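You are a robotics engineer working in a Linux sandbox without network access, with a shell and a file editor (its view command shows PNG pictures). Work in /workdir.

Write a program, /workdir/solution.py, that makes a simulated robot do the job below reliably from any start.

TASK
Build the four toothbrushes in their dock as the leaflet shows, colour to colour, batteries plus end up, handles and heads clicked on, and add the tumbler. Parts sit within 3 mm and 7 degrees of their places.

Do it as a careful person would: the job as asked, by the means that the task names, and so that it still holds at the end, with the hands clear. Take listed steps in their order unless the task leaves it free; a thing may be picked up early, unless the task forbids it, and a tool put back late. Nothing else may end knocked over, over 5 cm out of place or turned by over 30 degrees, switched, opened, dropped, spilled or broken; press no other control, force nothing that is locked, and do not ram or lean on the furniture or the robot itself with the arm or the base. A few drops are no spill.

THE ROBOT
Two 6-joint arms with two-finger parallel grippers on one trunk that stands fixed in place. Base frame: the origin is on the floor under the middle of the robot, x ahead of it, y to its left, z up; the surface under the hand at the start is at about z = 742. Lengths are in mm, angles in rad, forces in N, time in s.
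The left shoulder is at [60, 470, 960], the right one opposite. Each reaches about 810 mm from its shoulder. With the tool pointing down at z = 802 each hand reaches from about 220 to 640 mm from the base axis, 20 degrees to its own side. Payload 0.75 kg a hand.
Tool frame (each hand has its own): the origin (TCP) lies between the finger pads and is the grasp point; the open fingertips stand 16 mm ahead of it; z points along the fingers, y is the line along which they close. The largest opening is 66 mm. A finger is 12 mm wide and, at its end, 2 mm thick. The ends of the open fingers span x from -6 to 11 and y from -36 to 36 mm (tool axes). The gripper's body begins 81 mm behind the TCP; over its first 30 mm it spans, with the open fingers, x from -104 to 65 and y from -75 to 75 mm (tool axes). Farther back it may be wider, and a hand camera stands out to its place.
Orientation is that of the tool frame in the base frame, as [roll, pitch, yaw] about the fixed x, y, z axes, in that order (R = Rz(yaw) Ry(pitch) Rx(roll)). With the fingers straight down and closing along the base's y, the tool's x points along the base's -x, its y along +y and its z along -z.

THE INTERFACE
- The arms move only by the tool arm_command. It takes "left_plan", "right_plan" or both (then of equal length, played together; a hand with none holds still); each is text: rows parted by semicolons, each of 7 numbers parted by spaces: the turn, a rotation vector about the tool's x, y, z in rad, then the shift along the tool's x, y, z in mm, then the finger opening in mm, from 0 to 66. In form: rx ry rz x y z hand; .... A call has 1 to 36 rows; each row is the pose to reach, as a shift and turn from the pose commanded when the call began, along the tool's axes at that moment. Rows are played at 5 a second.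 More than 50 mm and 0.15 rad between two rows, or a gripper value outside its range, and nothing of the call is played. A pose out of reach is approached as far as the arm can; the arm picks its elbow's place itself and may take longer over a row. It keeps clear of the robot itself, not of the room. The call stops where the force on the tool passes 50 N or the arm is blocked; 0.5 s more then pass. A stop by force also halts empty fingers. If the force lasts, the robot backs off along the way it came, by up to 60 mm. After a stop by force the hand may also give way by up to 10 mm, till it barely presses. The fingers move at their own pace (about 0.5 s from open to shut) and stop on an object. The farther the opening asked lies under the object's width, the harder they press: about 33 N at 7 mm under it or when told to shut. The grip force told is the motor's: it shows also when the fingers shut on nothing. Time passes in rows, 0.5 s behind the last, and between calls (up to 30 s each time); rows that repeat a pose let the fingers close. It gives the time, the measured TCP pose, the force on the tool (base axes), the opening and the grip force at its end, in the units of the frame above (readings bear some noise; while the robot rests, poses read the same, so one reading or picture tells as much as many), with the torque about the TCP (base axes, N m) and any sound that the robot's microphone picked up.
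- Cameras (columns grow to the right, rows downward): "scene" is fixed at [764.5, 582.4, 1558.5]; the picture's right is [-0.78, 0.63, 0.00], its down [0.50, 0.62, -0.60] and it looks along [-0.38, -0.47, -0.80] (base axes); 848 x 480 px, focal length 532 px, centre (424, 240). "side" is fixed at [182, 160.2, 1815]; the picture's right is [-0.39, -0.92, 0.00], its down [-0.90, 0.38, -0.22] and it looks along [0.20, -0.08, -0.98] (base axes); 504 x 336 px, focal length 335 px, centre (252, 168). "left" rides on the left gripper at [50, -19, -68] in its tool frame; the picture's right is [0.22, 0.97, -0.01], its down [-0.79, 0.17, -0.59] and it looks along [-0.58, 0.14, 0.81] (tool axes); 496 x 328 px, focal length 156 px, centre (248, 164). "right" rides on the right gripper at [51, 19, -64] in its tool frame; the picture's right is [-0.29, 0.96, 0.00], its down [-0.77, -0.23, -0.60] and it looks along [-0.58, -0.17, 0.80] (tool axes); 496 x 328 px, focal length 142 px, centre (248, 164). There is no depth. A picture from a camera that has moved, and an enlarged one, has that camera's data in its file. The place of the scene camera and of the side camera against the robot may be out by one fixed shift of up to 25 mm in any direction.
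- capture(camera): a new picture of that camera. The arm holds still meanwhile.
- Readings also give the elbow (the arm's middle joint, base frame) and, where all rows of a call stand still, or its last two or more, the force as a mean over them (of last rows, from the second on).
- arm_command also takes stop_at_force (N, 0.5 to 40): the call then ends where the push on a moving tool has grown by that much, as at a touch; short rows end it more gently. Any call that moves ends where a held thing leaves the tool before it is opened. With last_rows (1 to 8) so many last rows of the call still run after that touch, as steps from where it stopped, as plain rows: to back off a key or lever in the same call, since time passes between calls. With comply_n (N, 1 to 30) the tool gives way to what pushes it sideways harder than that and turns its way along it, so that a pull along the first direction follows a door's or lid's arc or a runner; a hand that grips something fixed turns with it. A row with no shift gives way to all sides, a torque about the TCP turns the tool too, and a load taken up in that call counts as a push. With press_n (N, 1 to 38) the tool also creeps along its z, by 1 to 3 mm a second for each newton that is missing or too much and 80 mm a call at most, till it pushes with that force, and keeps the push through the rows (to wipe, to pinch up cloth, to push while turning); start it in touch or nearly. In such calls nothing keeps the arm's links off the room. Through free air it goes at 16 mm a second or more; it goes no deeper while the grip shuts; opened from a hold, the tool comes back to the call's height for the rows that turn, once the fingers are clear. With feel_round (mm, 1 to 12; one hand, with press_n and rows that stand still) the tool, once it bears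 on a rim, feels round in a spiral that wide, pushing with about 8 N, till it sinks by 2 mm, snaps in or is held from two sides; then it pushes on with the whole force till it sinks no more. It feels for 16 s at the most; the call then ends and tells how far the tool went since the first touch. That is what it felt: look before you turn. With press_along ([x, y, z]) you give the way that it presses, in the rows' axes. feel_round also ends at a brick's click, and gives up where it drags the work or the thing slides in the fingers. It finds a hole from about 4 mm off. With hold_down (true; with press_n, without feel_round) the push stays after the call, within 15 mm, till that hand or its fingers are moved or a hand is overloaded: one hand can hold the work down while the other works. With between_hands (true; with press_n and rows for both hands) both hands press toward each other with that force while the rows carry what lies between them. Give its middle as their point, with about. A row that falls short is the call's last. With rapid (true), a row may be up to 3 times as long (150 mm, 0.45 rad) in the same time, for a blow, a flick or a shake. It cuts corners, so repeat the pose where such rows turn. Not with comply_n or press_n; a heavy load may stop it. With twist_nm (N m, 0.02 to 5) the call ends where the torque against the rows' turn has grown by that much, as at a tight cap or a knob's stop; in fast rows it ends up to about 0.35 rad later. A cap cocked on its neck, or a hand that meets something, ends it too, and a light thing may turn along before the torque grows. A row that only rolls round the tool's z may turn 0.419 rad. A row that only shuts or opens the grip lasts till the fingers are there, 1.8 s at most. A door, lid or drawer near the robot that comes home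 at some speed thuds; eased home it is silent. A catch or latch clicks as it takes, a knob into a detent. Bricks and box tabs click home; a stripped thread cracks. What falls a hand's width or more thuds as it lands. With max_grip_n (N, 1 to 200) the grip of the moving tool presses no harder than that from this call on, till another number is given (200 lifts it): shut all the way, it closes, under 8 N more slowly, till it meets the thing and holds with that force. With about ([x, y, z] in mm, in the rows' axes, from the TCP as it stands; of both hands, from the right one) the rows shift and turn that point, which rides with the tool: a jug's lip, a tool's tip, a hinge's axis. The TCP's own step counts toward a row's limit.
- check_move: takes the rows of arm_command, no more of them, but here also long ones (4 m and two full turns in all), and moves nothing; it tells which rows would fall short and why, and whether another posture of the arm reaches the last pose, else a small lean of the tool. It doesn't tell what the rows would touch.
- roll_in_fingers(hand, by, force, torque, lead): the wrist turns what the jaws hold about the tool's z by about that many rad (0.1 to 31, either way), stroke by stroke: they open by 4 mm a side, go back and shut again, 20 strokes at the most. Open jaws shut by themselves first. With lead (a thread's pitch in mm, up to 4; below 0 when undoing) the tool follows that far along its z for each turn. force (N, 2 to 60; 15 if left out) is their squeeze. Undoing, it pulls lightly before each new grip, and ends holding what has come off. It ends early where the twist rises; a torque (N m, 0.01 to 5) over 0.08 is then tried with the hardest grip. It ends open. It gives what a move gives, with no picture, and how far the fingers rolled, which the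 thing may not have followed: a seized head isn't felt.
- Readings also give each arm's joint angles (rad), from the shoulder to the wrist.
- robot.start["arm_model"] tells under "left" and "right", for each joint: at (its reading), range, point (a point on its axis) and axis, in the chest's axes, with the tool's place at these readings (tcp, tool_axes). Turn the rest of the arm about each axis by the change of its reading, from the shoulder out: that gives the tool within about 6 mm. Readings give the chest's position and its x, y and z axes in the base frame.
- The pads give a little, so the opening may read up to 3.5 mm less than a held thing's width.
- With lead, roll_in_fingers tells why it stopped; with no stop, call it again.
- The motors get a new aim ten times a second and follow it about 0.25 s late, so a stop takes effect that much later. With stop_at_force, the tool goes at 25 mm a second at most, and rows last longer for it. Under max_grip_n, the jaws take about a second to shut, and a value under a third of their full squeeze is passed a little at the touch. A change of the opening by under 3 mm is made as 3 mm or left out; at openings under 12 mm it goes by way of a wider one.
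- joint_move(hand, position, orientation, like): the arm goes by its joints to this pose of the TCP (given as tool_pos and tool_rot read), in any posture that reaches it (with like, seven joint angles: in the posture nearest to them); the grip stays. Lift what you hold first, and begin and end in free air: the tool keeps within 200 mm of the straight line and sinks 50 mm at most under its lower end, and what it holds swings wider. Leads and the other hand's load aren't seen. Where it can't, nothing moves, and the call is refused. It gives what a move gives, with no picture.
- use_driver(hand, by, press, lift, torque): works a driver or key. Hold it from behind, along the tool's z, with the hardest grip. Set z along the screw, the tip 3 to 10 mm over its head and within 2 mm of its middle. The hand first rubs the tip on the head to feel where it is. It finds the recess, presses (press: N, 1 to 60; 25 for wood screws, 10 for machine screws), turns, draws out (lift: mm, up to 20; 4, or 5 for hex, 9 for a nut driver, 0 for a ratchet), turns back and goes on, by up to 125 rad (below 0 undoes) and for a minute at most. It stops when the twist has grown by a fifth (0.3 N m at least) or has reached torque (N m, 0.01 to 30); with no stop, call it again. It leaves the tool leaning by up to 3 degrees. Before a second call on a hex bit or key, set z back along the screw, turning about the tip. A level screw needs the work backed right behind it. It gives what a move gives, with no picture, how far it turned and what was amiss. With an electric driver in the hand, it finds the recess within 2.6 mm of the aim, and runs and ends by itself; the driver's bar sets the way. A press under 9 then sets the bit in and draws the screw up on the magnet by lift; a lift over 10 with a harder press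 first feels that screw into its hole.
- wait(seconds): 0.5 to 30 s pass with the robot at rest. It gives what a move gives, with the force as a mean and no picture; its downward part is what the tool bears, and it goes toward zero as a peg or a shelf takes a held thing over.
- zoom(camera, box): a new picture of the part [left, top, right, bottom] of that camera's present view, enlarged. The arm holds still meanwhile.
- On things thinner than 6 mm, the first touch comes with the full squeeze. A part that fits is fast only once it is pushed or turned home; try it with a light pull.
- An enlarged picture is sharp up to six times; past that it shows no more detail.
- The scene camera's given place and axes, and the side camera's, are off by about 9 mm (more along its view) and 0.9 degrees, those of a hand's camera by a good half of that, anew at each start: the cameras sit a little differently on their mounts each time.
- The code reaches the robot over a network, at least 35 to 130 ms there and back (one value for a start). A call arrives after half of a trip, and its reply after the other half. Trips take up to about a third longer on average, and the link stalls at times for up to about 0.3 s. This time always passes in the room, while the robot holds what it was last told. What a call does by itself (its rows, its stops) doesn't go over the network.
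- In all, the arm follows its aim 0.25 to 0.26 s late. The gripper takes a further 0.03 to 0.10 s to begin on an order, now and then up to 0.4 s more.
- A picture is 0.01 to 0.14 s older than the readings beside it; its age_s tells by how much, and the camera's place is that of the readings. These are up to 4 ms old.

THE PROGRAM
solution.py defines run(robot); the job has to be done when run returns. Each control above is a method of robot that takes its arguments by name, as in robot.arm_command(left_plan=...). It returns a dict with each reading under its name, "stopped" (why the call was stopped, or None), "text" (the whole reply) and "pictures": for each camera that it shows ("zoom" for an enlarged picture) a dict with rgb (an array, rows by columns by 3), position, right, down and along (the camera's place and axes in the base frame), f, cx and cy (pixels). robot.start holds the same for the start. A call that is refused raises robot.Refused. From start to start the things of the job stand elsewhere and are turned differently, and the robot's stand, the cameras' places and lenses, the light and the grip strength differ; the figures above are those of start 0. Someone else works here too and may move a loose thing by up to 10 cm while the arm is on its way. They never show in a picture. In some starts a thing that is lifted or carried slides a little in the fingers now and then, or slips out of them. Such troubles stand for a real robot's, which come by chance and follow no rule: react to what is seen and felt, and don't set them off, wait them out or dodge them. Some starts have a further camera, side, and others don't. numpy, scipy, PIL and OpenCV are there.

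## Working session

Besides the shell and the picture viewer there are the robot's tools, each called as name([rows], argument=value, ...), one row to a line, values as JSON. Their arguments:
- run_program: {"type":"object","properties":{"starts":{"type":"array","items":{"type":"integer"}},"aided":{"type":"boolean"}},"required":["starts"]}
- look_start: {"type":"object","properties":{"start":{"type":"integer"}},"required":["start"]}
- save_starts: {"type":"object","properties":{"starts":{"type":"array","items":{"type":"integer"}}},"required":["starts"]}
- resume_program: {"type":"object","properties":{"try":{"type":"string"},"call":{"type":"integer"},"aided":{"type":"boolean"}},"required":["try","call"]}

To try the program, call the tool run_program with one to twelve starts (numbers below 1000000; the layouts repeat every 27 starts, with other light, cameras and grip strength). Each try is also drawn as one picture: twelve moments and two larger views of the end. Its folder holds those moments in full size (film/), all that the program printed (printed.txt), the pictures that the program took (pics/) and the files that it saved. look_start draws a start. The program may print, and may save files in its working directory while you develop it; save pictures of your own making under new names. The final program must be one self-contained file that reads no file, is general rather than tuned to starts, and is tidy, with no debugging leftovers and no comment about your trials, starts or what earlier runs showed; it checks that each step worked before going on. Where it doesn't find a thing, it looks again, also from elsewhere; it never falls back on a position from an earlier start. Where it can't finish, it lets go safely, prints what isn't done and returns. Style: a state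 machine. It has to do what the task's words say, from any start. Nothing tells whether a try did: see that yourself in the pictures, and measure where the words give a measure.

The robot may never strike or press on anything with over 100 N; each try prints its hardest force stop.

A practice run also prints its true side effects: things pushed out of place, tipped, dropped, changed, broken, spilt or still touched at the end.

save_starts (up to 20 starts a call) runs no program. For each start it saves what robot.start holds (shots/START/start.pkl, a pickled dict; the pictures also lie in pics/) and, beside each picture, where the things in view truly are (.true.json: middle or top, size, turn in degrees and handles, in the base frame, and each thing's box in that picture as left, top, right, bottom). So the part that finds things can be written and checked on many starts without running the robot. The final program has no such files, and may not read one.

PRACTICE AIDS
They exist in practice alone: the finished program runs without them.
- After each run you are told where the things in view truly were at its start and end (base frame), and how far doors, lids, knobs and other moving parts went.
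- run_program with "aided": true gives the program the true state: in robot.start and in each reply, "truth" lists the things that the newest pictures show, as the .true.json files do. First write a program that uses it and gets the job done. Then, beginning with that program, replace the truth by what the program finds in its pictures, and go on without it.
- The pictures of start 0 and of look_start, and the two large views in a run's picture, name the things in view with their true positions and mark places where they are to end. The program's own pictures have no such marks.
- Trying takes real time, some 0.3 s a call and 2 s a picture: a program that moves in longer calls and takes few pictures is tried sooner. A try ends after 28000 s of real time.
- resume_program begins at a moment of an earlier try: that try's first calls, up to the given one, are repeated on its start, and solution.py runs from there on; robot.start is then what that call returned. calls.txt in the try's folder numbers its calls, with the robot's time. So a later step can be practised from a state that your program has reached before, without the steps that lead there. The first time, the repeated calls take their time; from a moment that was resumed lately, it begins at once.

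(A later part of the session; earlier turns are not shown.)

```bash
cd /workdir && cat src/b_vision.py; cat dev/logger.py; cat dev/state.py dev/show.py
```

```text
from a_kin import *  # DEV


# ----------------------------------------------------------------------------
# Pictures, solids and fitting solids to the edges in pictures
# ----------------------------------------------------------------------------

ORANGE, GREEN, PURPLE, BLUE, TEAL, YELLOW, WHITE, BLACK, GREY, UNKNOWN, OWN = range(11)
COLOUR_NAMES = ("orange", "green", "purple", "blue")
HUES = np.radians([-48.0, -130.0, 54.0, 128.0, 186.0, -74.0])  # in the (ln R/G, ln B/G) plane


def colour_features(rgb):
    """ln R/G, ln B/G and ln of the brightness."""
    ln = np.log(rgb + 10.0)
    return ln[..., 0] - ln[..., 1], ln[..., 2] - ln[..., 1], ln.mean(-1)


def affinity(rgb, material):
    """The higher, the more a colour is like the material."""
    a, b, light = colour_features(rgb)
    hue = HUES[np.minimum(material, YELLOW)]
    c, s = np.cos(hue), np.sin(hue)
    tinted = a * c + b * s - 0.8 * np.abs(b * c - a * s)
    plain = 0.7 * light * ((material == WHITE) * 1.0 - (material == BLACK)) - np.hypot(a, b)
    return np.where(material <= YELLOW, tinted, np.where(material == UNKNOWN, 0.0, plain))


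def white_balance(picture):
    """Channel gains that make the palest pixels of a picture neutral."""
    rgb = np.asarray(picture["rgb"], float).reshape(-1, 3)
    white = rgb[rgb.min(1) >= np.percentile(rgb.min(1), 99)].mean(0) + 1.0
    return np.clip(white[1] / white, 0.8, 1.25)


def camera_pose(picture):
    u, _, vt = np.linalg.svd(np.c_[picture["right"], picture["down"], picture["along"]])
    return pose(u @ vt, picture["position"])


class View:
    """A picture, the pose of its camera and the pixels that the fingers leave free."""

    def __init__(self, picture, T=None, balance=(1.0, 1.0, 1.0)):
        self.rgb = cv2.GaussianBlur(np.asarray(picture["rgb"], np.float32), (0, 0), 0.7)
        self.rgb *= np.asarray(balance, np.float32)
        self.f = float(picture["f"])
        self.centre = np.array([picture["cx"], picture["cy"]]) - 0.5
        self.T = camera_pose(picture) if T is None else T
        self.free = np.zeros(self.rgb.shape[:2], np.uint8)
        self.free[3:-3, 3:-3] = 1

    @property
    def eye(self):
        return self.T[:3, 3]

    def depth(self, points):
        return (np.asarray(points) - self.eye) @ self.T[:3, 2]

    def project(self, points):
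        c = (np.asarray(points) - self.eye) @ self.T[:3, :3]
        return self.centre + self.f * c[..., :2] / np.maximum(c[..., 2:], 1e-3)

    def rays(self, pixels):
        xy = (np.asarray(pixels, float) - self.centre) / self.f
        return unit(np.concatenate([xy, np.ones_like(xy[..., :1])], -1) @ self.T[:3, :3].T)

    def at_height(self, pixels, z):
        d = self.rays(pixels)
        return self.eye + d * ((z - self.eye[2]) / np.minimum(d[..., 2], -1e-3))[..., None]

    def colours(self, pixels):
        """Colours at pixels given as an array of rows by columns by 2."""
        return cv2.remap(self.rgb, np.asarray(pixels, np.float32), None, cv2.INTER_LINEAR,
                         borderMode=cv2.BORDER_REPLICATE)

    def shows(self, pixels):
        rows, columns = self.free.shape
        u = np.clip(np.round(pixels[..., 0]), 0, columns - 1).astype(int)
        v = np.clip(np.round(pixels[..., 1]), 0, rows - 1).astype(int)
        return self.free[v, u] > 0

    def hide(self, points, margin):
        """Mark the convex hull of some points as not to be used."""
        points = points[self.depth(points) > 2.0]
        if len(points) > 2:
            hull = cv2.convexHull(np.clip(self.project(points), -2e4, 2e4).round().astype(np.int32))
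            cv2.fillConvexPoly(self.free, hull, 0)
            cv2.polylines(self.free, [hull], True, 0, max(1, int(2 * margin)))


class Lathe:
    """A solid of revolution about z.

    Each row is a corner of the profile: radius, height, whether it shows as a line,
    and the material and shade of the face that leads on to the next corner.
    """

    def __init__(self, rows, scale):
        rows = np.array(rows, float)
        self.r, self.z = rows[:, 0] * scale, rows[:, 1] * scale
        self.sharp = rows[:, 2] > 0
        self.material, self.shade = rows[:-1, 3].astype(int), rows[:-1, 4]
        self.dr, self.dz = np.diff(self.r), np.diff(self.z)
        self.length = np.hypot(self.dr, self.dz)
        self.nr, self.nz = self.dz / self.length, -self.dr / self.length
        self.offset = self.nr * self.r[:-1] + self.nz * self.z[:-1]
        self.middle = np.array([0, 0, (self.z.min() + self.z.max()) / 2])
        self.reach = float(np.hypot(self.r, self.z - self.middle[2]).max())

    def hit(self, eye, rays):
        """Distance along each ray to the solid, and the face met."""
        d = rays[:, None, :]
        k0, k1, n2 = self.offset - self.nz * eye[2], -self.nz * d[..., 2], self.nr ** 2
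        flat = d[..., 0] ** 2 + d[..., 1] ** 2
        cross, out = eye[0] * d[..., 0] + eye[1] * d[..., 1], eye[0] ** 2 + eye[1] ** 2
        a, b, c = n2 * flat - k1 ** 2, n2 * cross - k0 * k1, n2 * out - k0 ** 2
        root = np.sqrt(np.maximum(b * b - a * c, 0))
        t = np.stack([-b - root, -b + root]) / np.where(np.abs(a) < 1e-12, 1e-12, a)
        r = np.sqrt(np.maximum(out + t * (2 * cross + t * flat), 0)) - self.r[:-1]
        z = eye[2] + t * d[..., 2] - self.z[:-1]
        along = (r * self.dr + z * self.dz) / self.length ** 2
        on = (np.abs(r * self.nr + z * self.nz) < 1e-3) & (along >= 0) & (along <= 1) & (t > 1)
        t = np.where(on, t, np.inf).min(0)
        return t.min(1), t.argmin(1)

    def outline(self, eye, step):
        """Points on the lines that the solid shows from there, their directions and labels."""
        points, tangents, labels = [], [], []
        out, bearing = math.hypot(eye[0], eye[1]), math.atan2(eye[1], eye[0])
        for i in np.flatnonzero(self.r > 0.5):
            angle = np.linspace(0, 2 * np.pi, int(np.clip(6.3 * self.r[i] / step, 10, 48)), False)
            if not self.sharp[i]:
                faces = [max(i - 1, 0), min(i, len(self.dr) - 1)]
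                facing = (self.nr[faces, None] * out * np.cos(angle - bearing)
                          + (self.nz[faces] * eye[2] - self.offset[faces])[:, None])
                angle = angle[facing[0] * facing[1] < 0]
            c, s = np.cos(angle), np.sin(angle)
            points.append(np.c_[self.r[i] * c, self.r[i] * s, np.full_like(c, self.z[i])])
            tangents.append(np.c_[-s, c, 0 * c])
            labels.append(np.full_like(c, i))
        for i in np.flatnonzero(self.length > step):
            grazing = (self.offset[i] - self.nz[i] * eye[2]) / (self.nr[i] * out + 1e-9)
            if abs(grazing) < 1 and self.nr[i] > 0:
                count = int(min(self.length[i] / step, 14))
                u = (np.arange(count) + 0.5) / count
                r, z = self.r[i] + u * self.dr[i], self.z[i] + u * self.dz[i]
                for angle in (bearing - math.acos(grazing), bearing + math.acos(grazing)):
                    c, s = math.cos(angle), math.sin(angle)
                    points.append(np.c_[r * c, r * s, z])
                    tangents.append(np.tile(unit([self.dr[i] * c, self.dr[i] * s, self.dz[i]]),
                                            (count, 1)))
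                    labels.append(i + u)
        return np.vstack(points), np.vstack(tangents), np.concatenate(labels)


class Convex:
    """The convex hull of some corners; only its edges above a given z are used as lines."""

    def __init__(self, corners, material, lowest):
        hull = ConvexHull(corners)
        self.planes = hull.equations
        self.material = np.full(len(self.planes), material)
        self.shade = np.zeros(len(self.planes))
        self.middle = corners.mean(0)
        self.reach = float(np.linalg.norm(corners - self.middle, axis=1).max())
        self.lines = []
        for i, neighbours in enumerate(hull.neighbors):
            for k, j in enumerate(neighbours):
                ends = corners[np.delete(hull.simplices[i], k)]
                if i < j and ends[:, 2].mean() > lowest:
                    self.lines.append((i, j, *ends))

    def hit(self, eye, rays):
        closing = rays @ self.planes[:, :3].T + 1e-12
        t = -(self.planes @ np.r_[eye, 1]) / closing
        enter = np.where(closing < 0, t, -np.inf)
        near, far = enter.max(1), np.where(closing > 0, t, np.inf).min(1)
        return np.where((near < far) & (near > 1), near, np.inf), enter.argmax(1)

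    def outline(self, eye, step):
        facing = self.planes @ np.r_[eye, 1]
        points, tangents = [np.zeros((0, 3))], [np.zeros((0, 3))]
        for i, j, a, b in self.lines:
            count = int(min(np.linalg.norm(b - a) / step, 30))
            if facing[i] * facing[j] < 0 and count:
                points.append(a + np.outer((np.arange(count) + 0.5) / count, b - a))
                tangents.append(np.tile(unit(b - a), (count, 1)))
        points = np.vstack(points)
        return points, np.vstack(tangents), np.zeros(len(points))


def placed(model, T):
    """A model is a list of (solid, pose, own colour); this gives it at another pose."""
    return [(solid, T @ L, colour) for solid, L, colour in model]


def cast(eye, rays, model):
    """Distance, material, shade and index of the first solid along each ray."""
    distance, material = np.full(len(rays), np.inf), np.full(len(rays), UNKNOWN)
    shade, index = np.zeros(len(rays)), np.full(len(rays), -1)
    for k, (solid, T, colour) in enumerate(model):
        local_eye, local = (eye - T[:3, 3]) @ T[:3, :3], rays @ T[:3, :3]
        to_middle = solid.middle - local_eye
        near = np.flatnonzero(to_middle @ to_middle - (local @ to_middle) ** 2 < solid.reach ** 2)
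        if len(near):
            t, face = solid.hit(local_eye, local[near])
            first = t < distance[near]
            near, face = near[first], face[first]
            distance[near], shade[near], index[near] = t[first], solid.shade[face], k
            material[near] = np.where(solid.material[face] == OWN, colour, solid.material[face])
    return distance, material, shade, index


class Edges:
    """The edge points of a model that one view can see, with what lies on either side."""

    def __init__(self, view, model, T, others=(), spacing=4.0):
        self.view = view
        solids = placed(model, T)
        found = []
        for k, (solid, S, _) in enumerate(solids):
            eye = (view.eye - S[:3, 3]) @ S[:3, :3]
            step = spacing * max(view.depth(apply(S, solid.middle)), 30.0) / view.f
            points, tangents, labels = solid.outline(eye, step)
            found.append(np.c_[apply(S, points), tangents @ S[:3, :3].T, labels, 0 * labels + k])
        found = np.vstack(found)
        found = found[(view.depth(found[:, :3]) > 10) & view.shows(view.project(found[:, :3]))]
        points, owner = found[:, :3], found[:, 7].astype(int)
        pixels = view.project(points)
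        normal = unit(view.project(points + 0.01 * found[:, 3:6]) - pixels) @ [[0, 1], [-1, 0]]
        probes = pixels + np.array([-2.2, -0.3, 0.3, 2.2])[:, None, None] * normal
        distance, material, shade, index = (a.reshape(4, -1) for a in cast(
            view.eye, view.rays(probes.reshape(-1, 2)), solids + list(others)))
        own = np.linalg.norm(points - view.eye, axis=1)
        slack = 1.0 + own / view.f
        seen = distance[1:3].max(0) > own - slack
        seen &= ~((distance < own - 4 * slack) & (index != owner)).any(0)
        steady = (material[0] == material[1]) & (material[2] == material[3])
        crease = (shade[1] != shade[2]) & (shade[0] == shade[1]) & (shade[2] == shade[3])
        keep = seen & steady & ((material[1] != material[2]) | crease)
        self.points = apply(inverse(T), points[keep])
        self.normal, self.owner, self.label = normal[keep], owner[keep], found[keep, 6]
        self.before, self.after = material[1, keep, None], material[2, keep, None]
        self.brighter = np.sign(shade[2] - shade[1])[keep, None] * (self.before == self.after)

    def quality(self, before, after):
        """How well the colours on both sides suit each edge, from 0 to 1."""
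        gain = (affinity(before, self.before) - affinity(after, self.before)
                + affinity(after, self.after) - affinity(before, self.after)
                + self.brighter * np.log((after.sum(-1) + 30) / (before.sum(-1) + 30)))
        step = np.linalg.norm(after - before, axis=-1)
        gain = np.maximum(gain + 0.02, 0)
        return step / (step + 14.0) * gain / (gain + 0.12)

    def best_shift(self, T, reach):
        """The shift in the picture, up to `reach` pixels, that suits the edges best, and how well."""
        pixels = self.view.project(apply(T, self.points))[:, None]
        shift, step = np.zeros(2), max(reach / 7.0, 1.5)
        for count in (int(math.ceil(reach / step)), 2):
            span = np.arange(-count, count + 1) * step
            grid = shift + np.stack(np.meshgrid(span, span), -1).reshape(-1, 2)
            across = self.normal[:, None] * (1.5 + 0.6 * step)
            score = self.quality(self.view.colours(pixels + grid - across),
                                 self.view.colours(pixels + grid + across))
            score = np.where(self.view.shows(pixels + grid), score, 0.2).mean(0)
            shift = grid[np.argmax(score * (1 - 0.1 * (grid ** 2).sum(1) / reach ** 2))]
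            step /= 2.5
        return shift, float(score.max())

    def match(self, T, reach, shift=0.0):
        """For each edge point the pixel of the picture's edge across it, and its quality."""
        pixels = self.view.project(apply(T, self.points)) + shift
        t = np.arange(-2 * int(reach) - 6, 2 * int(reach) + 7) * 0.5
        line = pixels[:, None] + t[None, :, None] * self.normal[:, None]
        beside = (self.normal @ [[0, 1], [-1, 0]])[:, None]
        rgb = sum(self.view.colours(line + k * beside) for k in (-1, 0, 1)) / 3
        slope = np.linalg.norm(rgb[:, 6:-2] - rgb[:, 2:-6], axis=-1)
        quality = self.quality(rgb[:, :-8], rgb[:, 8:]) * slope / (slope + 4.0)
        quality *= self.view.shows(line[:, 4:-4])
        peak = (slope[:, 1:-1] >= slope[:, :-2]) & (slope[:, 1:-1] > slope[:, 2:])
        quality, t = quality[:, 1:-1] * peak, t[5:-5]
        best = np.argmax(quality * np.exp(-0.7 * (t / reach) ** 2), 1)
        rows = np.arange(len(best))
        left, top, right = (slope[rows, best + k] for k in range(3))
        fine = np.clip(0.25 * (right - left) / np.maximum(2 * top - left - right, 1e-6), -0.3, 0.3)
        return pixels + (t[best] + fine)[:, None] * self.normal, quality[rows, best]

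    def residuals(self, T, targets):
        """Pixels from the model's edges to the targets, and their change with a twist of T."""
        view = self.view
        M = inverse(view.T) @ T
        c = apply(M, self.points)
        xy = c[:, :2] / c[:, 2:]
        across = (np.c_[self.normal, -(self.normal * xy).sum(1)] * view.f / c[:, 2:]) @ M[:3, :3]
        return (((targets - view.centre - view.f * xy) * self.normal).sum(1),
                np.c_[across, np.cross(self.points, across)])


def spread(shift, turn, axes=np.eye(3), about=np.zeros(3)):
    """Information matrix of a pose that is known to so many mm and degrees.

    The figures hold along and about the given axes, at a point of the model.
    """
    sigma = np.r_[np.broadcast_to(shift, 3), np.radians(np.broadcast_to(turn, 3))]
    A = np.zeros((6, 6))
    A[:3, :3] = A[3:, 3:] = axes.T
    A[:3, 3:] = axes.T @ np.cross(about, np.eye(3))
    A /= sigma[:, None]
    return A.T @ A


class Fit:
    """The pose of a model, fitted to its edges in one or more views.

    `share` tells which part of the expected edges was found where the model puts them.
    """

    def __init__(self, views, model, guess, prior, others=(), search=6.0):
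        self.T, self.information, self.share, self.count = guess, prior, 0.0, 0
        self.guess, self.prior = guess, prior
        self.edges, self.matches = [], []
        for stage, (reach, width) in enumerate(((7, 3.0), (5, 1.5), (3, 0.8), (2, 0.5), (2, 0.5))):
            if stage in (0, 2):
                edges = [Edges(v, model, self.T, others, 4.0 if stage else 7.0) for v in views]
                self.edges = [e for e in edges if len(e.points) >= 6]
                if not self.edges:
                    return
            self.matches = []
            for e in self.edges:
                span = search * e.view.f / np.median(e.view.depth(apply(self.T, e.points)))
                shift = e.best_shift(self.T, span)[0] if stage == 0 and span > 3 else 0.0
                self.matches.append(e.match(self.T, reach, shift))
            for w in (30.0, 8.0, width, width) if stage == 0 else (2 * width, width, width):
                self.improve(w)
        good = np.concatenate(self.inliers())
        self.share, self.count = float(good.mean()), int(good.sum())

    def inliers(self):
        return [(np.abs(e.residuals(self.T, targets)[0]) < 1.2) & (quality > 0.1)
                for e, (targets, quality) in zip(self.edges, self.matches)]

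    def improve(self, width):
        H, g = self.prior.copy(), self.prior @ twist_between(self.T, self.guess)
        for e, (targets, quality) in zip(self.edges, self.matches):
            r, J = e.residuals(self.T, targets)
            w = quality / (1 + (r / width) ** 2 / 2) ** 2 / min(width + 0.3, 2.5) ** 2
            H += J.T @ (w[:, None] * J)
            g += J.T @ (w * r)
        step = np.linalg.solve(H, g)
        self.T, self.information = self.T @ twist(step), H

import pickle, time, os, traceback
class Logged:
    def __init__(self, robot):
        self._r=robot; self.start=robot.start; self.Refused=robot.Refused; self.log=[('start',{},self._strip(robot.start,0))]; self.n=0
    def _strip(self,r,n):
        d={a:b for a,b in r.items() if a!='pictures'}
        d['pictures']={}
        for c,p in r.get('pictures',{}).items():
            d['pictures'][c]={a:b for a,b in p.items() if a!='rgb'}
        return d
    def __getattr__(self,name):
        def f(**k):
            try: r=getattr(self._r,name)(**k)
            except self.Refused as e:
                print('REFUSED',name,str(k)[:200],e); raise
            self.n+=1
            self.log.append((name,k,self._strip(r,self.n)))
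            return r
        return f
    def note(self,name,**k): self.log.append(('note:'+name,k,{}))
    def save(self): pickle.dump(self.log,open('log.pkl','wb'))
from common import *
import g_plan,f_find
from g_plan import *
class Fake:
    def __init__(s,S): s.start=dict(S,pictures={c:withrgb(p) for c,p in S['pictures'].items()})
def restore(run):
    log=load(run); r=Fake(log[0][2]); st=[k for n,k,_ in log if n=='note:state'][0]
    arms=[Arm(r,s) for s in ('left','right')]; room=Room(arms)
    for a,e in zip(arms,st['x'][:36].reshape(2,18)): a.set_errors(e); a.q=PARKED.copy()
    room.dock=Dock(*st['dock']); room.table=room.dock.T[2,3]; room.leaflet=st['leaflet']; room.searching=False; room.bare,room.clutter,room.to_clutter=st['maps']
    for k,c,T,seat in st['parts']: p=Part(k,c,room.dock.scale,seat); p.T=T; room.parts.append(p)
    return log,room
def views(log):
    out={}
    for i,(n,k,r) in enumerate(log):
        if n=='note:view':
            p=list(log[i-1][2]['pictures'].values())[0]; out[k['n']]=(p,k)
    return out
def mkview(p,k):
    v=View(withrgb(p),k['T'],k['balance'])
    for sign in (-1,1):
        for first in (0,1): v.hide(apply(k['tool'],finger_corners(k['gap'],sign,FINGER[first:2+2*first])),1.5+v.f/120)
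    v.n=k['n']; return v
def bgr(v): return np.clip(v.rgb[:,:,::-1],0,255).astype('u1').copy()

def draw_room(room,title=''):
    im=np.full(room.bare.shape+(3,),150,'u1'); im[room.bare]=235; im[room.clutter]=(150,150,255); im[room.to_clutter==0]=(0,0,200)
    im=cv2.resize(im[::-1,::-1],None,fx=3,fy=3,interpolation=cv2.INTER_NEAREST)
    px=lambda p:(int((684-p[1])*3/8),int((804-p[0])*3/8)); C=[(0,128,255),(0,160,0),(200,0,160),(255,100,0),(160,160,0),0,0,(0,0,0)]
    cv2.polylines(im,[np.array([px(c) for c in room.dock.corners()[[0,2,6,4]]])],True,(0,0,0))
    for p in room.parts:
        if p.T is not None:
            for s in p.spheres(p.T): cv2.circle(im,px(s),int(s[3]*3/8),C[p.colour],-1)
    if room.leaflet: T,lo,hi=room.leaflet; cv2.line(im,px(apply(T,[lo[0],0,0])),px(apply(T,[hi[0],0,0])),(255,0,0),2)
    cv2.putText(im,title,(5,15),0,.5,(0,0,0)); return im
"""show.py run n n n: pictures by call number"""
from common import *
def pics(log):
    out={}; c=0
    for n,k,r in log[1:]:
        if n.startswith('note'): continue
        c+=1
        for p in r['pictures'].values(): out[c]=p
    return out
if __name__=='__main__':
    ims=[]
    for a in sys.argv[1:]:
        if 'start' in a: P=pics(load(a)); continue
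        n=min(k for k in P if k>=int(a)); im=cv2.imread(P[n]['file']); cv2.putText(im,str(n),(5,20),0,.7,(255,255,255),2); ims.append(im)
    grid(ims,min(4,len(ims)),'../v/a.png')
```

run_program(starts=[0,1,2], aided=true)

```text
start 0: the program ran to its end; ended at 2244 s after 1532 calls; force stops 0; side effects: none; picture: runs/013_start0/film.png
truly, at the start (base frame, mm): toothbrush dock middle [366.0, -22.0, 759.0], turned -81.0 degrees; orange battery barrel middle [258.0, 176.0, 764.0], turned 24.0 degrees; battery middle [618.0, 312.0, 768.0], turned -140.0 degrees; green battery barrel middle [312.0, 230.0, 764.0], turned -35.0 degrees; battery middle [366.0, 389.0, 768.0], turned 170.0 degrees; purple battery barrel middle [237.0, 447.0, 764.0], turned 21.0 degrees; battery middle [479.0, 9.0, 768.0], turned -65.0 degrees; blue battery barrel middle [570.0, 445.0, 764.0], turned 138.0 degrees; battery middle [398.0, 266.0, 768.0], turned 128.0 degrees; rinsing tumbler middle [474.0, 111.0, 780.0], turned 51.0 degrees; orange motor handle middle [484.0, -225.0, 754.0], turned -170.0 degrees; orange brush head middle [331.0, -275.0, 791.0], turned -109.0 degrees; green motor handle middle [560.0, -149.0, 754.0], turned -104.0 degrees; green brush head middle [330.0, -243.0, 791.0], turned -104.0 degrees; purple motor handle middle [555.0, -352.0, 754.0], turned 158.0 degrees; purple brush head middle [317.0, -355.0, 791.0], turned -110.0 degrees
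truly, at the end (base frame, mm): toothbrush dock middle [366.0, -22.0, 759.0], turned -81.0 degrees; orange battery barrel middle [350.0, 90.0, 781.0], turned 101.0 degrees; battery middle [350.0, 89.0, 792.0], turned 168.0 degrees; green battery barrel middle [358.0, 37.0, 781.0], turned -79.0 degrees; purple battery barrel middle [366.0, -15.0, 781.0], turned 99.0 degrees; battery middle [358.0, 37.0, 792.0], turned -124.0 degrees; blue battery barrel middle [374.0, -68.0, 781.0], turned 132.0 degrees; battery middle [366.0, -15.0, 792.0], turned 153.0 degrees; rinsing tumbler middle [383.0, -130.0, 797.0], turned 110.0 degrees; orange motor handle middle [484.0, -225.0, 754.0], turned -170.0 degrees; orange brush head middle [331.0, -275.0, 791.0], turned -109.0 degrees; green motor handle middle [560.0, -149.0, 754.0], turned -104.0 degrees; green brush head middle [330.0, -244.0, 791.0], turned -104.0 degrees; purple motor handle middle [366.0, -15.0, 844.0], turned 178.0 degrees; purple brush head middle [364.0, -16.0, 912.0], turned -81.0 degrees; blue motor handle middle [374.0, -68.0, 844.0], turned -65.0 degrees
Setback: the battery is no longer where it was
Setback: the battery is no longer where it was
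Setback: the battery is not in its place
Setback: the battery is not to be found
Setback: the battery is no longer where it was
Setback: the battery is no longer where it was
Setback: the battery is not in its place
Setback: the battery is not to be found
Setback: the battery is not to be found
Setback: the blue head is no longer where it was
Setback: the blue head is no longer where it was
Setback: the blue head is no longer where it was
Setback: the blue head is no longer where it was
Setback: the blue head is no longer where it was
Setback: the blue head is no longer where it was
Setback: the blue head is no longer where it was
Not done: battery, battery, green handle, orange handle, blue head, green head, orange head

start 1: the program ran to its end; ended at 2431 s after 1775 calls; force stops 0; side effects: none; picture: runs/013_start1/film.png
truly, at the start (base frame, mm): toothbrush dock middle [385.0, -59.0, 758.0], turned -103.0 degrees; orange battery barrel middle [466.0, 140.0, 763.0], turned 57.0 degrees; battery middle [388.0, 187.0, 766.0], turned 1.0 degrees; green battery barrel middle [351.0, 410.0, 763.0], turned 35.0 degrees; battery middle [629.0, 255.0, 766.0], turned -106.0 degrees; purple battery barrel middle [378.0, 327.0, 763.0], turned 49.0 degrees; battery middle [563.0, -4.0, 766.0], turned 174.0 degrees; blue battery barrel middle [483.0, 365.0, 763.0], turned -37.0 degrees; battery middle [336.0, 171.0, 766.0], turned -38.0 degrees; rinsing tumbler middle [524.0, -229.0, 778.0], turned 101.0 degrees; orange motor handle middle [442.0, -536.0, 754.0], turned -52.0 degrees; orange brush head middle [286.0, -325.0, 788.0], turned -62.0 degrees; green motor handle middle [606.0, -352.0, 754.0], turned -92.0 degrees; green brush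 head middle [269.0, -291.0, 788.0], turned -58.0 degrees; purple motor handle middle [516.0, -116.0, 754.0], turned 81.0 degrees; purple brush head middle [347.0, -356.0, 788.0], turned -65.0 degrees
truly, at the end (base frame, mm): toothbrush dock middle [385.0, -59.0, 758.0], turned -103.0 degrees; orange battery barrel middle [409.0, 42.0, 778.0], turned -13.0 degrees; green battery barrel middle [397.0, -5.0, 778.0], turned -114.0 degrees; battery middle [408.0, 42.0, 789.0], turned 177.0 degrees; purple battery barrel middle [386.0, -53.0, 778.0], turned -95.0 degrees; battery middle [397.0, -5.0, 789.0], turned 146.0 degrees; blue battery barrel middle [375.0, -101.0, 778.0], turned -146.0 degrees; battery middle [336.0, 171.0, 766.0], turned -38.0 degrees; rinsing tumbler middle [362.0, -157.0, 793.0], turned -130.0 degrees; orange motor handle middle [442.0, -536.0, 754.0], turned -52.0 degrees; orange brush head middle [285.0, -325.0, 788.0], turned -62.0 degrees; green motor handle middle [606.0, -352.0, 754.0], turned -92.0 degrees; green brush head middle [269.0, -291.0, 788.0], turned -58.0 degrees; purple motor handle middle [516.0, -116.0, 754.0], turned 81.0 degrees; purple brush head middle [347.0, -356.0, 788.0], turned -65.0 degrees; blue motor handle middle [375.0, -101.0, 837.0], turned 163.0 degrees
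Setback: the orange barrel is no longer where it was
Setback: the battery is no longer where it was
Setback: the battery is no longer where it was
Setback: the battery is not in its place
Setback: the battery is not to be found
Setback: the battery is not in its place
Setback: the battery is not to be found
Setback: the battery is no longer where it was
Setback: the battery is no longer where it was
Setback: the battery is no longer where it was
Setback: the battery is no longer where it was
Setback: the battery is not to be found
Setback: the battery is not to be found
Setback: the battery is no longer where it was
Not done: battery, battery, battery, purple handle, green handle, orange handle, purple head, green head, orange head

start 2: the program ran to its end; ended at 2648 s after 2044 calls; force stops 1, the hardest at 50 N; side effects: none; picture: runs/013_start2/film.png
truly, at the start (base frame, mm): toothbrush dock middle [402.0, 121.0, 755.0], turned -170.0 degrees; orange battery barrel middle [226.0, 470.0, 759.0], turned -132.0 degrees; battery middle [202.0, 571.0, 762.0], turned 111.0 degrees; green battery barrel middle [565.0, 477.0, 759.0], turned 7.0 degrees; battery middle [548.0, 214.0, 762.0], turned 160.0 degrees; purple battery barrel middle [401.0, 263.0, 759.0], turned 73.0 degrees; battery middle [283.0, 296.0, 762.0], turned 58.0 degrees; blue battery barrel middle [448.0, 200.0, 759.0], turned 47.0 degrees; battery middle [257.0, 180.0, 762.0], turned -126.0 degrees; rinsing tumbler middle [266.0, 345.0, 774.0], turned -148.0 degrees; orange motor handle middle [453.0, -129.0, 750.0], turned 16.0 degrees; orange brush head middle [314.0, -191.0, 784.0], turned -92.0 degrees; green motor handle middle [535.0, 5.0, 750.0], turned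 -3.0 degrees; green brush head middle [317.0, -89.0, 784.0], turned -92.0 degrees; purple motor handle middle [479.0, 261.0, 750.0], turned 128.0 degrees; purple brush head middle [315.0, -140.0, 784.0], turned -92.0 degrees
truly, at the end (base frame, mm): toothbrush dock middle [402.0, 121.0, 755.0], turned -170.0 degrees; orange battery barrel middle [502.0, 139.0, 774.0], turned 69.0 degrees; battery middle [360.0, 113.0, 784.0], turned 64.0 degrees; green battery barrel middle [455.0, 130.0, 774.0], turned 92.0 degrees; battery middle [502.0, 139.0, 784.0], turned -177.0 degrees; purple battery barrel middle [407.0, 122.0, 774.0], turned 92.0 degrees; battery middle [455.0, 131.0, 784.0], turned -51.0 degrees; blue battery barrel middle [360.0, 113.0, 774.0], turned 66.0 degrees; battery middle [407.0, 122.0, 784.0], turned -57.0 degrees; rinsing tumbler middle [304.0, 103.0, 788.0], turned 42.0 degrees; orange motor handle middle [453.0, -129.0, 750.0], turned 16.0 degrees; orange brush head middle [317.0, -190.0, 784.0], turned -91.0 degrees; green motor handle middle [535.0, 5.0, 750.0], turned -3.0 degrees; green brush head middle [317.0, -88.0, 784.0], turned -90.0 degrees; purple motor handle middle [407.0, 122.0, 831.0], turned 59.0 degrees; purple brush head middle [407.0, 124.0, 892.0], turned -168.0 degrees
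Setback: the battery is not in its place
Setback: the battery is no longer where it was
Setback: the battery is not in its place
Setback: the right arm stopped: stopped in row 20 (right hand): the force on the tool passed its limit at 50 N (the readings are from after the stop); the commanded pose is now the measured one
Setback: the battery is not to be found
Setback: the right arm did not get where it was sent
Setback: the battery is not to be found
Setback: the battery is not to be found
Setback: the blue head is no longer where it was
Setback: the purple head is no longer where it was
Not done: battery, battery, green handle, orange handle, green head, orange head
```

```bash
cd /workdir && wc -l runs/013_start0/trace.txt && grep -n "STATE choose" runs/013_start0/trace.txt | head -3 && awk '/STATE choose/{f=1} f' runs/013_start0/trace.txt | head -190 | cut -c1-200
```

```text
1411 runs/013_start0/trace.txt
110:[124] STATE choose None
131:[152] STATE choose blue barrel
152:[176] STATE choose purple barrel
[124] STATE choose None
[124] STATE locate blue barrel
[126]   close blue barrel 0.80 104 0.80 [-0.63  0.97  0.05] 10.15
[127] STATE take blue barrel
[127] plan blue barrel end 0 side 0 grip (0, 24) lateral 0.00 cost 1.27 0.61 direct 1.27
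[130]   close blue barrel 0.95 131 0.95 [ 0.16 -1.31  1.03] 7.50
[132]   settle 0 [-0.33 -0.66 -1.02]
[133]   shut 25.00 26.34
[135]   inhand 0.96 107 [-0.11  0.32  1.   -0.02  0.02 -0.  ] gap 25.00
[135] STATE seat blue barrel
[135]   carry 0.69
[137]   inhand 0.93 104 [-0.13  0.18  0.05  0.11  0.09 -0.01] gap 25.00
[139]   inhand 0.91 96 [-0.05 -0.06 -0.   -0.06  0.05 -0.  ] gap 25.00
[140]   dock 0.86 200 [ 0.05 -0.04 -0.05]
[145]   settle 4 [0.22 0.48 0.45]
[146]   enter 0 [-0.38 -0.09 -5.98] [-2.7  5.7  1.8]
[147]   down [-0.38 -0.71  0.82] [-0.5  0.2  3.5]
[149] STATE verify blue barrel
[151]   see dock 0.98 131 [-0.03  0.37  0.12  0.09 -0.09 -0.16]
[152]   close blue barrel 0.91 90 0.91 [ 0.16 -0.15  1.07] -3.63
[152]   offset blue barrel [ 0.17  0.14  1.07  0.7  -0.06 77.69] False [  0.2  -0.4   0.2   0.  213. ]
[152] STATE choose blue barrel
[152] STATE locate purple barrel
[154]   close purple barrel 0.82 111 0.82 [ 0.77 -0.39  0.53] -0.04
[155] STATE take purple barrel
[155] plan purple barrel end 0 side 0 grip (0, -15) lateral 0.01 cost 1.52 0.75 direct 1.52
[158]   close purple barrel 0.87 108 0.87 [-0.21 -0.26  0.45] -2.93
[160]   settle 0 [ 0.18  0.27 -0.  ]
[161]   shut 25.20 26.34
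[163]   inhand 0.91 79 [ 0.09  0.08 -0.15  0.06 -0.09  0.  ] gap 25.20
[163] STATE seat purple barrel
[163]   carry 0.70
[165]   inhand 0.89 74 [ 0.   -0.14  0.27 -0.12 -0.03 -0.  ] gap 25.20
[167]   inhand 0.87 71 [ 0.13 -0.06 -0.11 -0.12 -0.14 -0.  ] gap 25.20
[168]   dock 0.68 122 [-0.5   0.11  0.14]
[169]   settle 0 [-0.31 -0.14 -1.33]
[170]   enter 0 [-0.11  0.15 -6.1 ] [ 1.5 -2.5  2.9]
[171]   down [ 0.97 -0.42  0.89] [-0.4  0.6  7.1]
[173] STATE verify purple barrel
[175]   see dock 0.88 198 [ 0.27 -0.5  -0.25 -0.01 -0.04  0.13]
[176]   close purple barrel 0.89 90 0.89 [ 0.31 -0.13  1.04] 75.55
[176]   offset purple barrel [  0.18   0.29   1.04   0.09   0.43 156.33] False [ -0.    0.9   0.2   0.  181. ]
[176] STATE choose purple barrel
[176] STATE locate green barrel
[178]   close green barrel 0.92 125 0.92 [-1.3   0.06  0.38] 1.13
[179]   close orange barrel 0.81 113 0.81 [-1.91 -0.22  0.28] -0.32
[180]   close battery 0.54 64 0.54 [-0.64  0.01  1.17] 17.08
[181] STATE take green barrel
[181] plan green barrel end 0 side 0 grip (0, 0) lateral -0.00 cost 1.19 0.56 direct 1.19
[184]   close green barrel 0.93 119 0.93 [ 0.98 -0.09 -0.38] 1.43
[186]   settle 0 [0.05 0.1  0.34]
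[187]   shut 25.20 26.34
[189]   inhand 0.97 94 [-0.02  0.13  0.58  0.03 -0.06  0.  ] gap 25.20
[189] STATE seat green barrel
[189]   carry 0.62
[191]   inhand 0.93 89 [-0.13 -0.03  0.12  0.   -0.02 -0.  ] gap 25.20
[193]   inhand 0.91 83 [ 0.02  0.06 -0.01  0.06 -0.   -0.  ] gap 25.20
[194]   dock 0.77 129 [-0.27  0.78 -0.04]
[195]   settle 0 [-0.   -0.41 -0.8 ]
[196]   enter 0 [-0.1   0.03 -6.57] [ 0.4 -2.   2.6]
[197]   down [ 0.54 -1.41  0.78] [ 3.2 -5.1 12.2]
[199] STATE verify green barrel
[201]   see dock 0.92 435 [-0.46  0.33  0.07 -0.07 -0.03  0.14]
[202]   close green barrel 0.87 87 0.87 [ 0.18 -0.29  1.54] -49.87
[202]   offset green barrel [ 0.32  0.13  1.54 -0.15  0.13 31.42] False [0.6 1.2 0.2 0.  1. ]
[202] STATE choose green barrel
[202] STATE locate orange barrel
[204]   close orange barrel 0.89 116 0.89 [0.95 0.33 0.18] -2.30
[205] STATE take orange barrel
[205] plan orange barrel end 0 side 0 grip (0, 12) lateral -0.00 cost 1.24 0.63 direct 1.24
[208]   close orange barrel 0.95 123 0.95 [ 0.34 -0.61 -0.01] -0.49
[210]   settle 0 [-0.41  0.44 -0.14]
[211]   shut 25.20 26.34
[213]   inhand 0.85 95 [-0.01  0.03  0.99 -0.29  0.39  0.01] gap 25.20
[213] STATE seat orange barrel
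[213]   carry 0.64
[215]   inhand 0.89 100 [ 0.28  0.04  0.09 -0.1  -0.19  0.  ] gap 25.20
[217]   inhand 0.90 99 [-0.    0.04 -0.03  0.06 -0.03  0.  ] gap 25.20
[218]   dock 0.81 115 [-0.59  0.29  1.22]
[223]   settle 4 [ 0.91  0.46 -0.26]
[224]   enter 0 [-0.09 -0.11 -5.4 ] [ 0.3 -1.1  2.8]
[225]   down [ 0.91  0.03 -0.09] [-1.9  1.9  4.9]
[227] STATE verify orange barrel
[229]   see dock 0.86 220 [ 0.07 -0.31  0.41  0.03 -0.04 -0.05]
[230]   close orange barrel 0.89 92 0.89 [0.16 0.2  1.05] 79.00
[230]   offset orange barrel [ -0.18   0.19   1.05  -0.63   0.03 159.67] False [ -1.7   1.9   0.2   0.  182. ]
[230] STATE choose orange barrel
[230] STATE locate battery
[232]   close battery 0.88 126 0.88 [ 0.01  0.25 -0.29] 13.87
[233] STATE take battery
[233] plan battery end 0 side 0 grip (0, 24) lateral 0.00 cost 1.21 0.67 direct 1.21
[236]   close battery 0.91 126 0.91 [-0.25 -0.5   0.69] 14.17
[238]   settle 0 [0.22 0.16 0.12]
[239]   shut 13.00 14.20
[241]   inhand 0.93 75 [-0.33 -0.2   0.12 -0.17  0.32 -0.  ] gap 13.00
[241] STATE seat battery
[241]   carry 0.56
[243]   inhand 0.94 81 [-0.03 -0.02 -0.08  0.03  0.08  0.  ] gap 13.00
[245]   inhand 0.90 77 [ 0.01  0.52  0.07  0.55 -0.02  0.  ] gap 13.00
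[246]   dock 0.80 258 [ 0.26 -0.09 -0.02]
[246]   host 0.75 41 [-0.4  -0.43]
[247]   settle 0 [0.64 0.3  0.67]
[248]   enter 0 [-0.4  -0.51 -6.09] [ 0.6 -2.4  2. ]
[249]   down [ 0.11 -1.05  1.19] [ 0.6 -1.9  5.3]
[251] STATE verify battery
[253]   see dock 0.89 229 [ 0.26  0.61 -0.21  0.06 -0.02 -0.11]
[254]   close battery 0.79 52 0.61 [-0.17 -0.94  1.71] 49.33
[254]   offset battery [  0.9   -0.31   1.71  -0.29  -0.32 130.27] False [  1.2  -0.6   0.3   0.  -77. ]
[254] STATE choose battery
[254] STATE locate battery
[256]   close battery 0.94 137 0.94 [-0.9   0.4   0.95] 20.27
[257] STATE take battery
[257] plan battery end 0 side 0 grip (0, 12) lateral 0.00 cost 1.13 0.59 direct 1.13
[260]   close battery 0.96 134 0.96 [-0.07  0.21  0.28] 20.05
[262]   settle 0 [ 0.07  0.13 -0.23]
[263]   shut 13.00 14.20
[265]   inhand 0.96 76 [-0.21 -0.55 -0.03 -0.18  0.08  0.  ] gap 13.00
[265] STATE seat battery
[265]   carry 0.54
[267]   inhand 0.84 67 [-0.03 -0.1  -0.13 -0.01  0.14  0.01] gap 13.00
[269]   inhand 0.84 67 [-0.06  0.37 -0.03  0.52  0.05 -0.  ] gap 13.00
[270]   dock 0.74 303 [-0.66  0.28  0.24]
[270]   host 0.62 30 [ 0.55 -0.07]
[272]   settle 1 [-0.49  0.04  0.08]
[273]   enter 0 [-0.26  0.35 -8.2 ] [-1.1  2.7  2.2]
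[274]   down [-0.73 -0.62  0.51] [-1.1  2.3  5.5]
[276] STATE verify battery
[278]   see dock 0.89 155 [ 0.23 -0.28 -0.09  0.14 -0.04  0.05]
[279]   close battery 0.69 55 0.69 [-0.08 -0.35  0.73] 50.39
[279]   offset battery [  0.34  -0.13   0.73  -0.26   0.64 131.27] False [ -0.2  -0.    0.3   0.  234. ]
[279] STATE choose battery
[279] STATE locate battery
[281]   close battery 0.92 131 0.92 [-1.24  1.98  1.64] 20.42
[282]   hidden tumbler [0 0 0]
[283] STATE take battery
[283] plan battery end 0 side 1 grip (0, 24) lateral -0.01 cost 1.23 0.67 direct 1.23
[287]   close battery 0.88 123 0.21 [-0.5  -0.48  0.41] 19.32
[287] SETBACK the battery is no longer where it was
[287] STATE recover battery
[288] STATE choose battery
[288] STATE locate battery
[291]   close battery 0.86 122 0.86 [ 0.26  0.25 -0.25] 19.41
[292]   close tumbler 0.92 125 0.92 [-2.02  0.2   1.88] 3.73
[293] STATE take battery
[293] plan battery end 0 side 1 grip (0, 24) lateral -0.00 cost 1.23 0.68 direct 1.23
[297]   close battery 0.87 122 0.22 [-0.01 -0.02  0.22] 19.80
[297] SETBACK the battery is no longer where it was
[297] STATE recover battery
[298] STATE choose battery
[298] STATE locate battery
[301]   close battery 0.92 133 0.92 [-1.24 -0.45  0.57] 7.20
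[302] STATE take battery
[302] plan battery end 0 side 0 grip (0, 12) lateral 0.00 cost 1.09 0.55 direct 1.09
[305]   close battery 0.88 122 0.88 [-0.42  0.11  0.63] 7.78
[308]   settle 1 [-0.08  0.34  0.73]
[309]   shut 13.00 14.20
[311]   inhand 0.99 80 [ 0.55 -0.81 -1.11 -0.89 -0.3   0.  ] gap 13.00
[311] STATE seat battery
[311]   carry 0.59
[313]   inhand 0.80 66 [ 0.15  0.05 -0.2   0.04  0.01  0.  ] gap 13.00
[315]   inhand 0.85 70 [-0.36  0.07 -0.    0.17  0.51  0.  ] gap 13.00
[316]   dock 0.78 255 [-0.67  0.7   0.71]
[316]   host 0.77 37 [0.16 0.45]
[318]   settle 1 [ 0.36  0.62 -1.09]
[319]   enter 0 [-0.3  -0.71 -6.42] [ 1.  -1.7  2.2]
[320]   down [ 0.24 -1.5   0.15] [ 1.3 -1.3  4.2]
[322] STATE verify battery
[324]   see dock 0.87 231 [-0.32 -0.22  0.1   0.1  -0.08  0.07]
[325]   close battery 0.66 61 0.00 [ 0.92 -0.93  0.63] -40.78
[327]   see dock 0.88 212 [-0.45 -0.09  0.47 -0.08 -0.01 -0.03]
[328]   close battery 0.71 51 0.00 [ 0.12 -0.65  1.45] -43.83
[330]   see dock 0.84 173 [ 0.29 -0.52  0.03  0.06  0.05 -0.36]
[331]   close battery 0.80 72 0.00 [ 0.81 -0.19  0.62] -43.18
[331] SETBACK the battery is not in its place
[331] STATE recover battery
[332] STATE choose battery
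[332] STATE search battery
[335] scan 7 [348.  69. 762.] [('battery', 0.0), ('battery', 0.0), ('battery', 0.0)]
[335] scan 7 [354.  15. 762.] [('battery', 0.0), ('battery', 0.0), ('battery', 0.0)]
[335] scan 7 [349. -35. 762.] [('battery', 0.0), ('battery', 0.0), ('battery', 0.0)]
[336] scan 7 [348.  70. 762.] [('battery', 0.0), ('battery', 0.0), ('battery', 0.0)]
[336] scan 7 [350. -36. 762.] [('battery', 0.0), ('battery', 0.0), ('battery', 0.0)]
[336] scan 7 [509. 201. 762.] [('battery', 0.0), ('battery', 0.0), ('battery', 0.0)]
[336] scan 7 [354.  16. 762.] [('battery', 0.0), ('battery', 0.0), ('battery', 0.0)]
[339] scan 7 [347.  68. 762.] [('battery', 0.0), ('battery', 0.0), ('battery', 0.0)]
[339] scan 7 [291.  89. 762.] [('battery', 0.0), ('battery', 0.0), ('battery', 0.2)]
[347] scan 7 [196. -11. 762.] [('battery', 0.0), ('battery', 0.0), ('battery', 0.0)]
[347] scan 7 [196.   9. 762.] [('battery', 0.0), ('battery', 0.0), ('battery', 0.0)]
[347] scan 7 [196.  30. 762.] [('battery', 0.0), ('battery', 0.0), ('battery', 0.0)]
[347] scan 7 [ 197. -189.  762.] [('battery', 0.0), ('battery', 0.0), ('battery', 0.0)]
```

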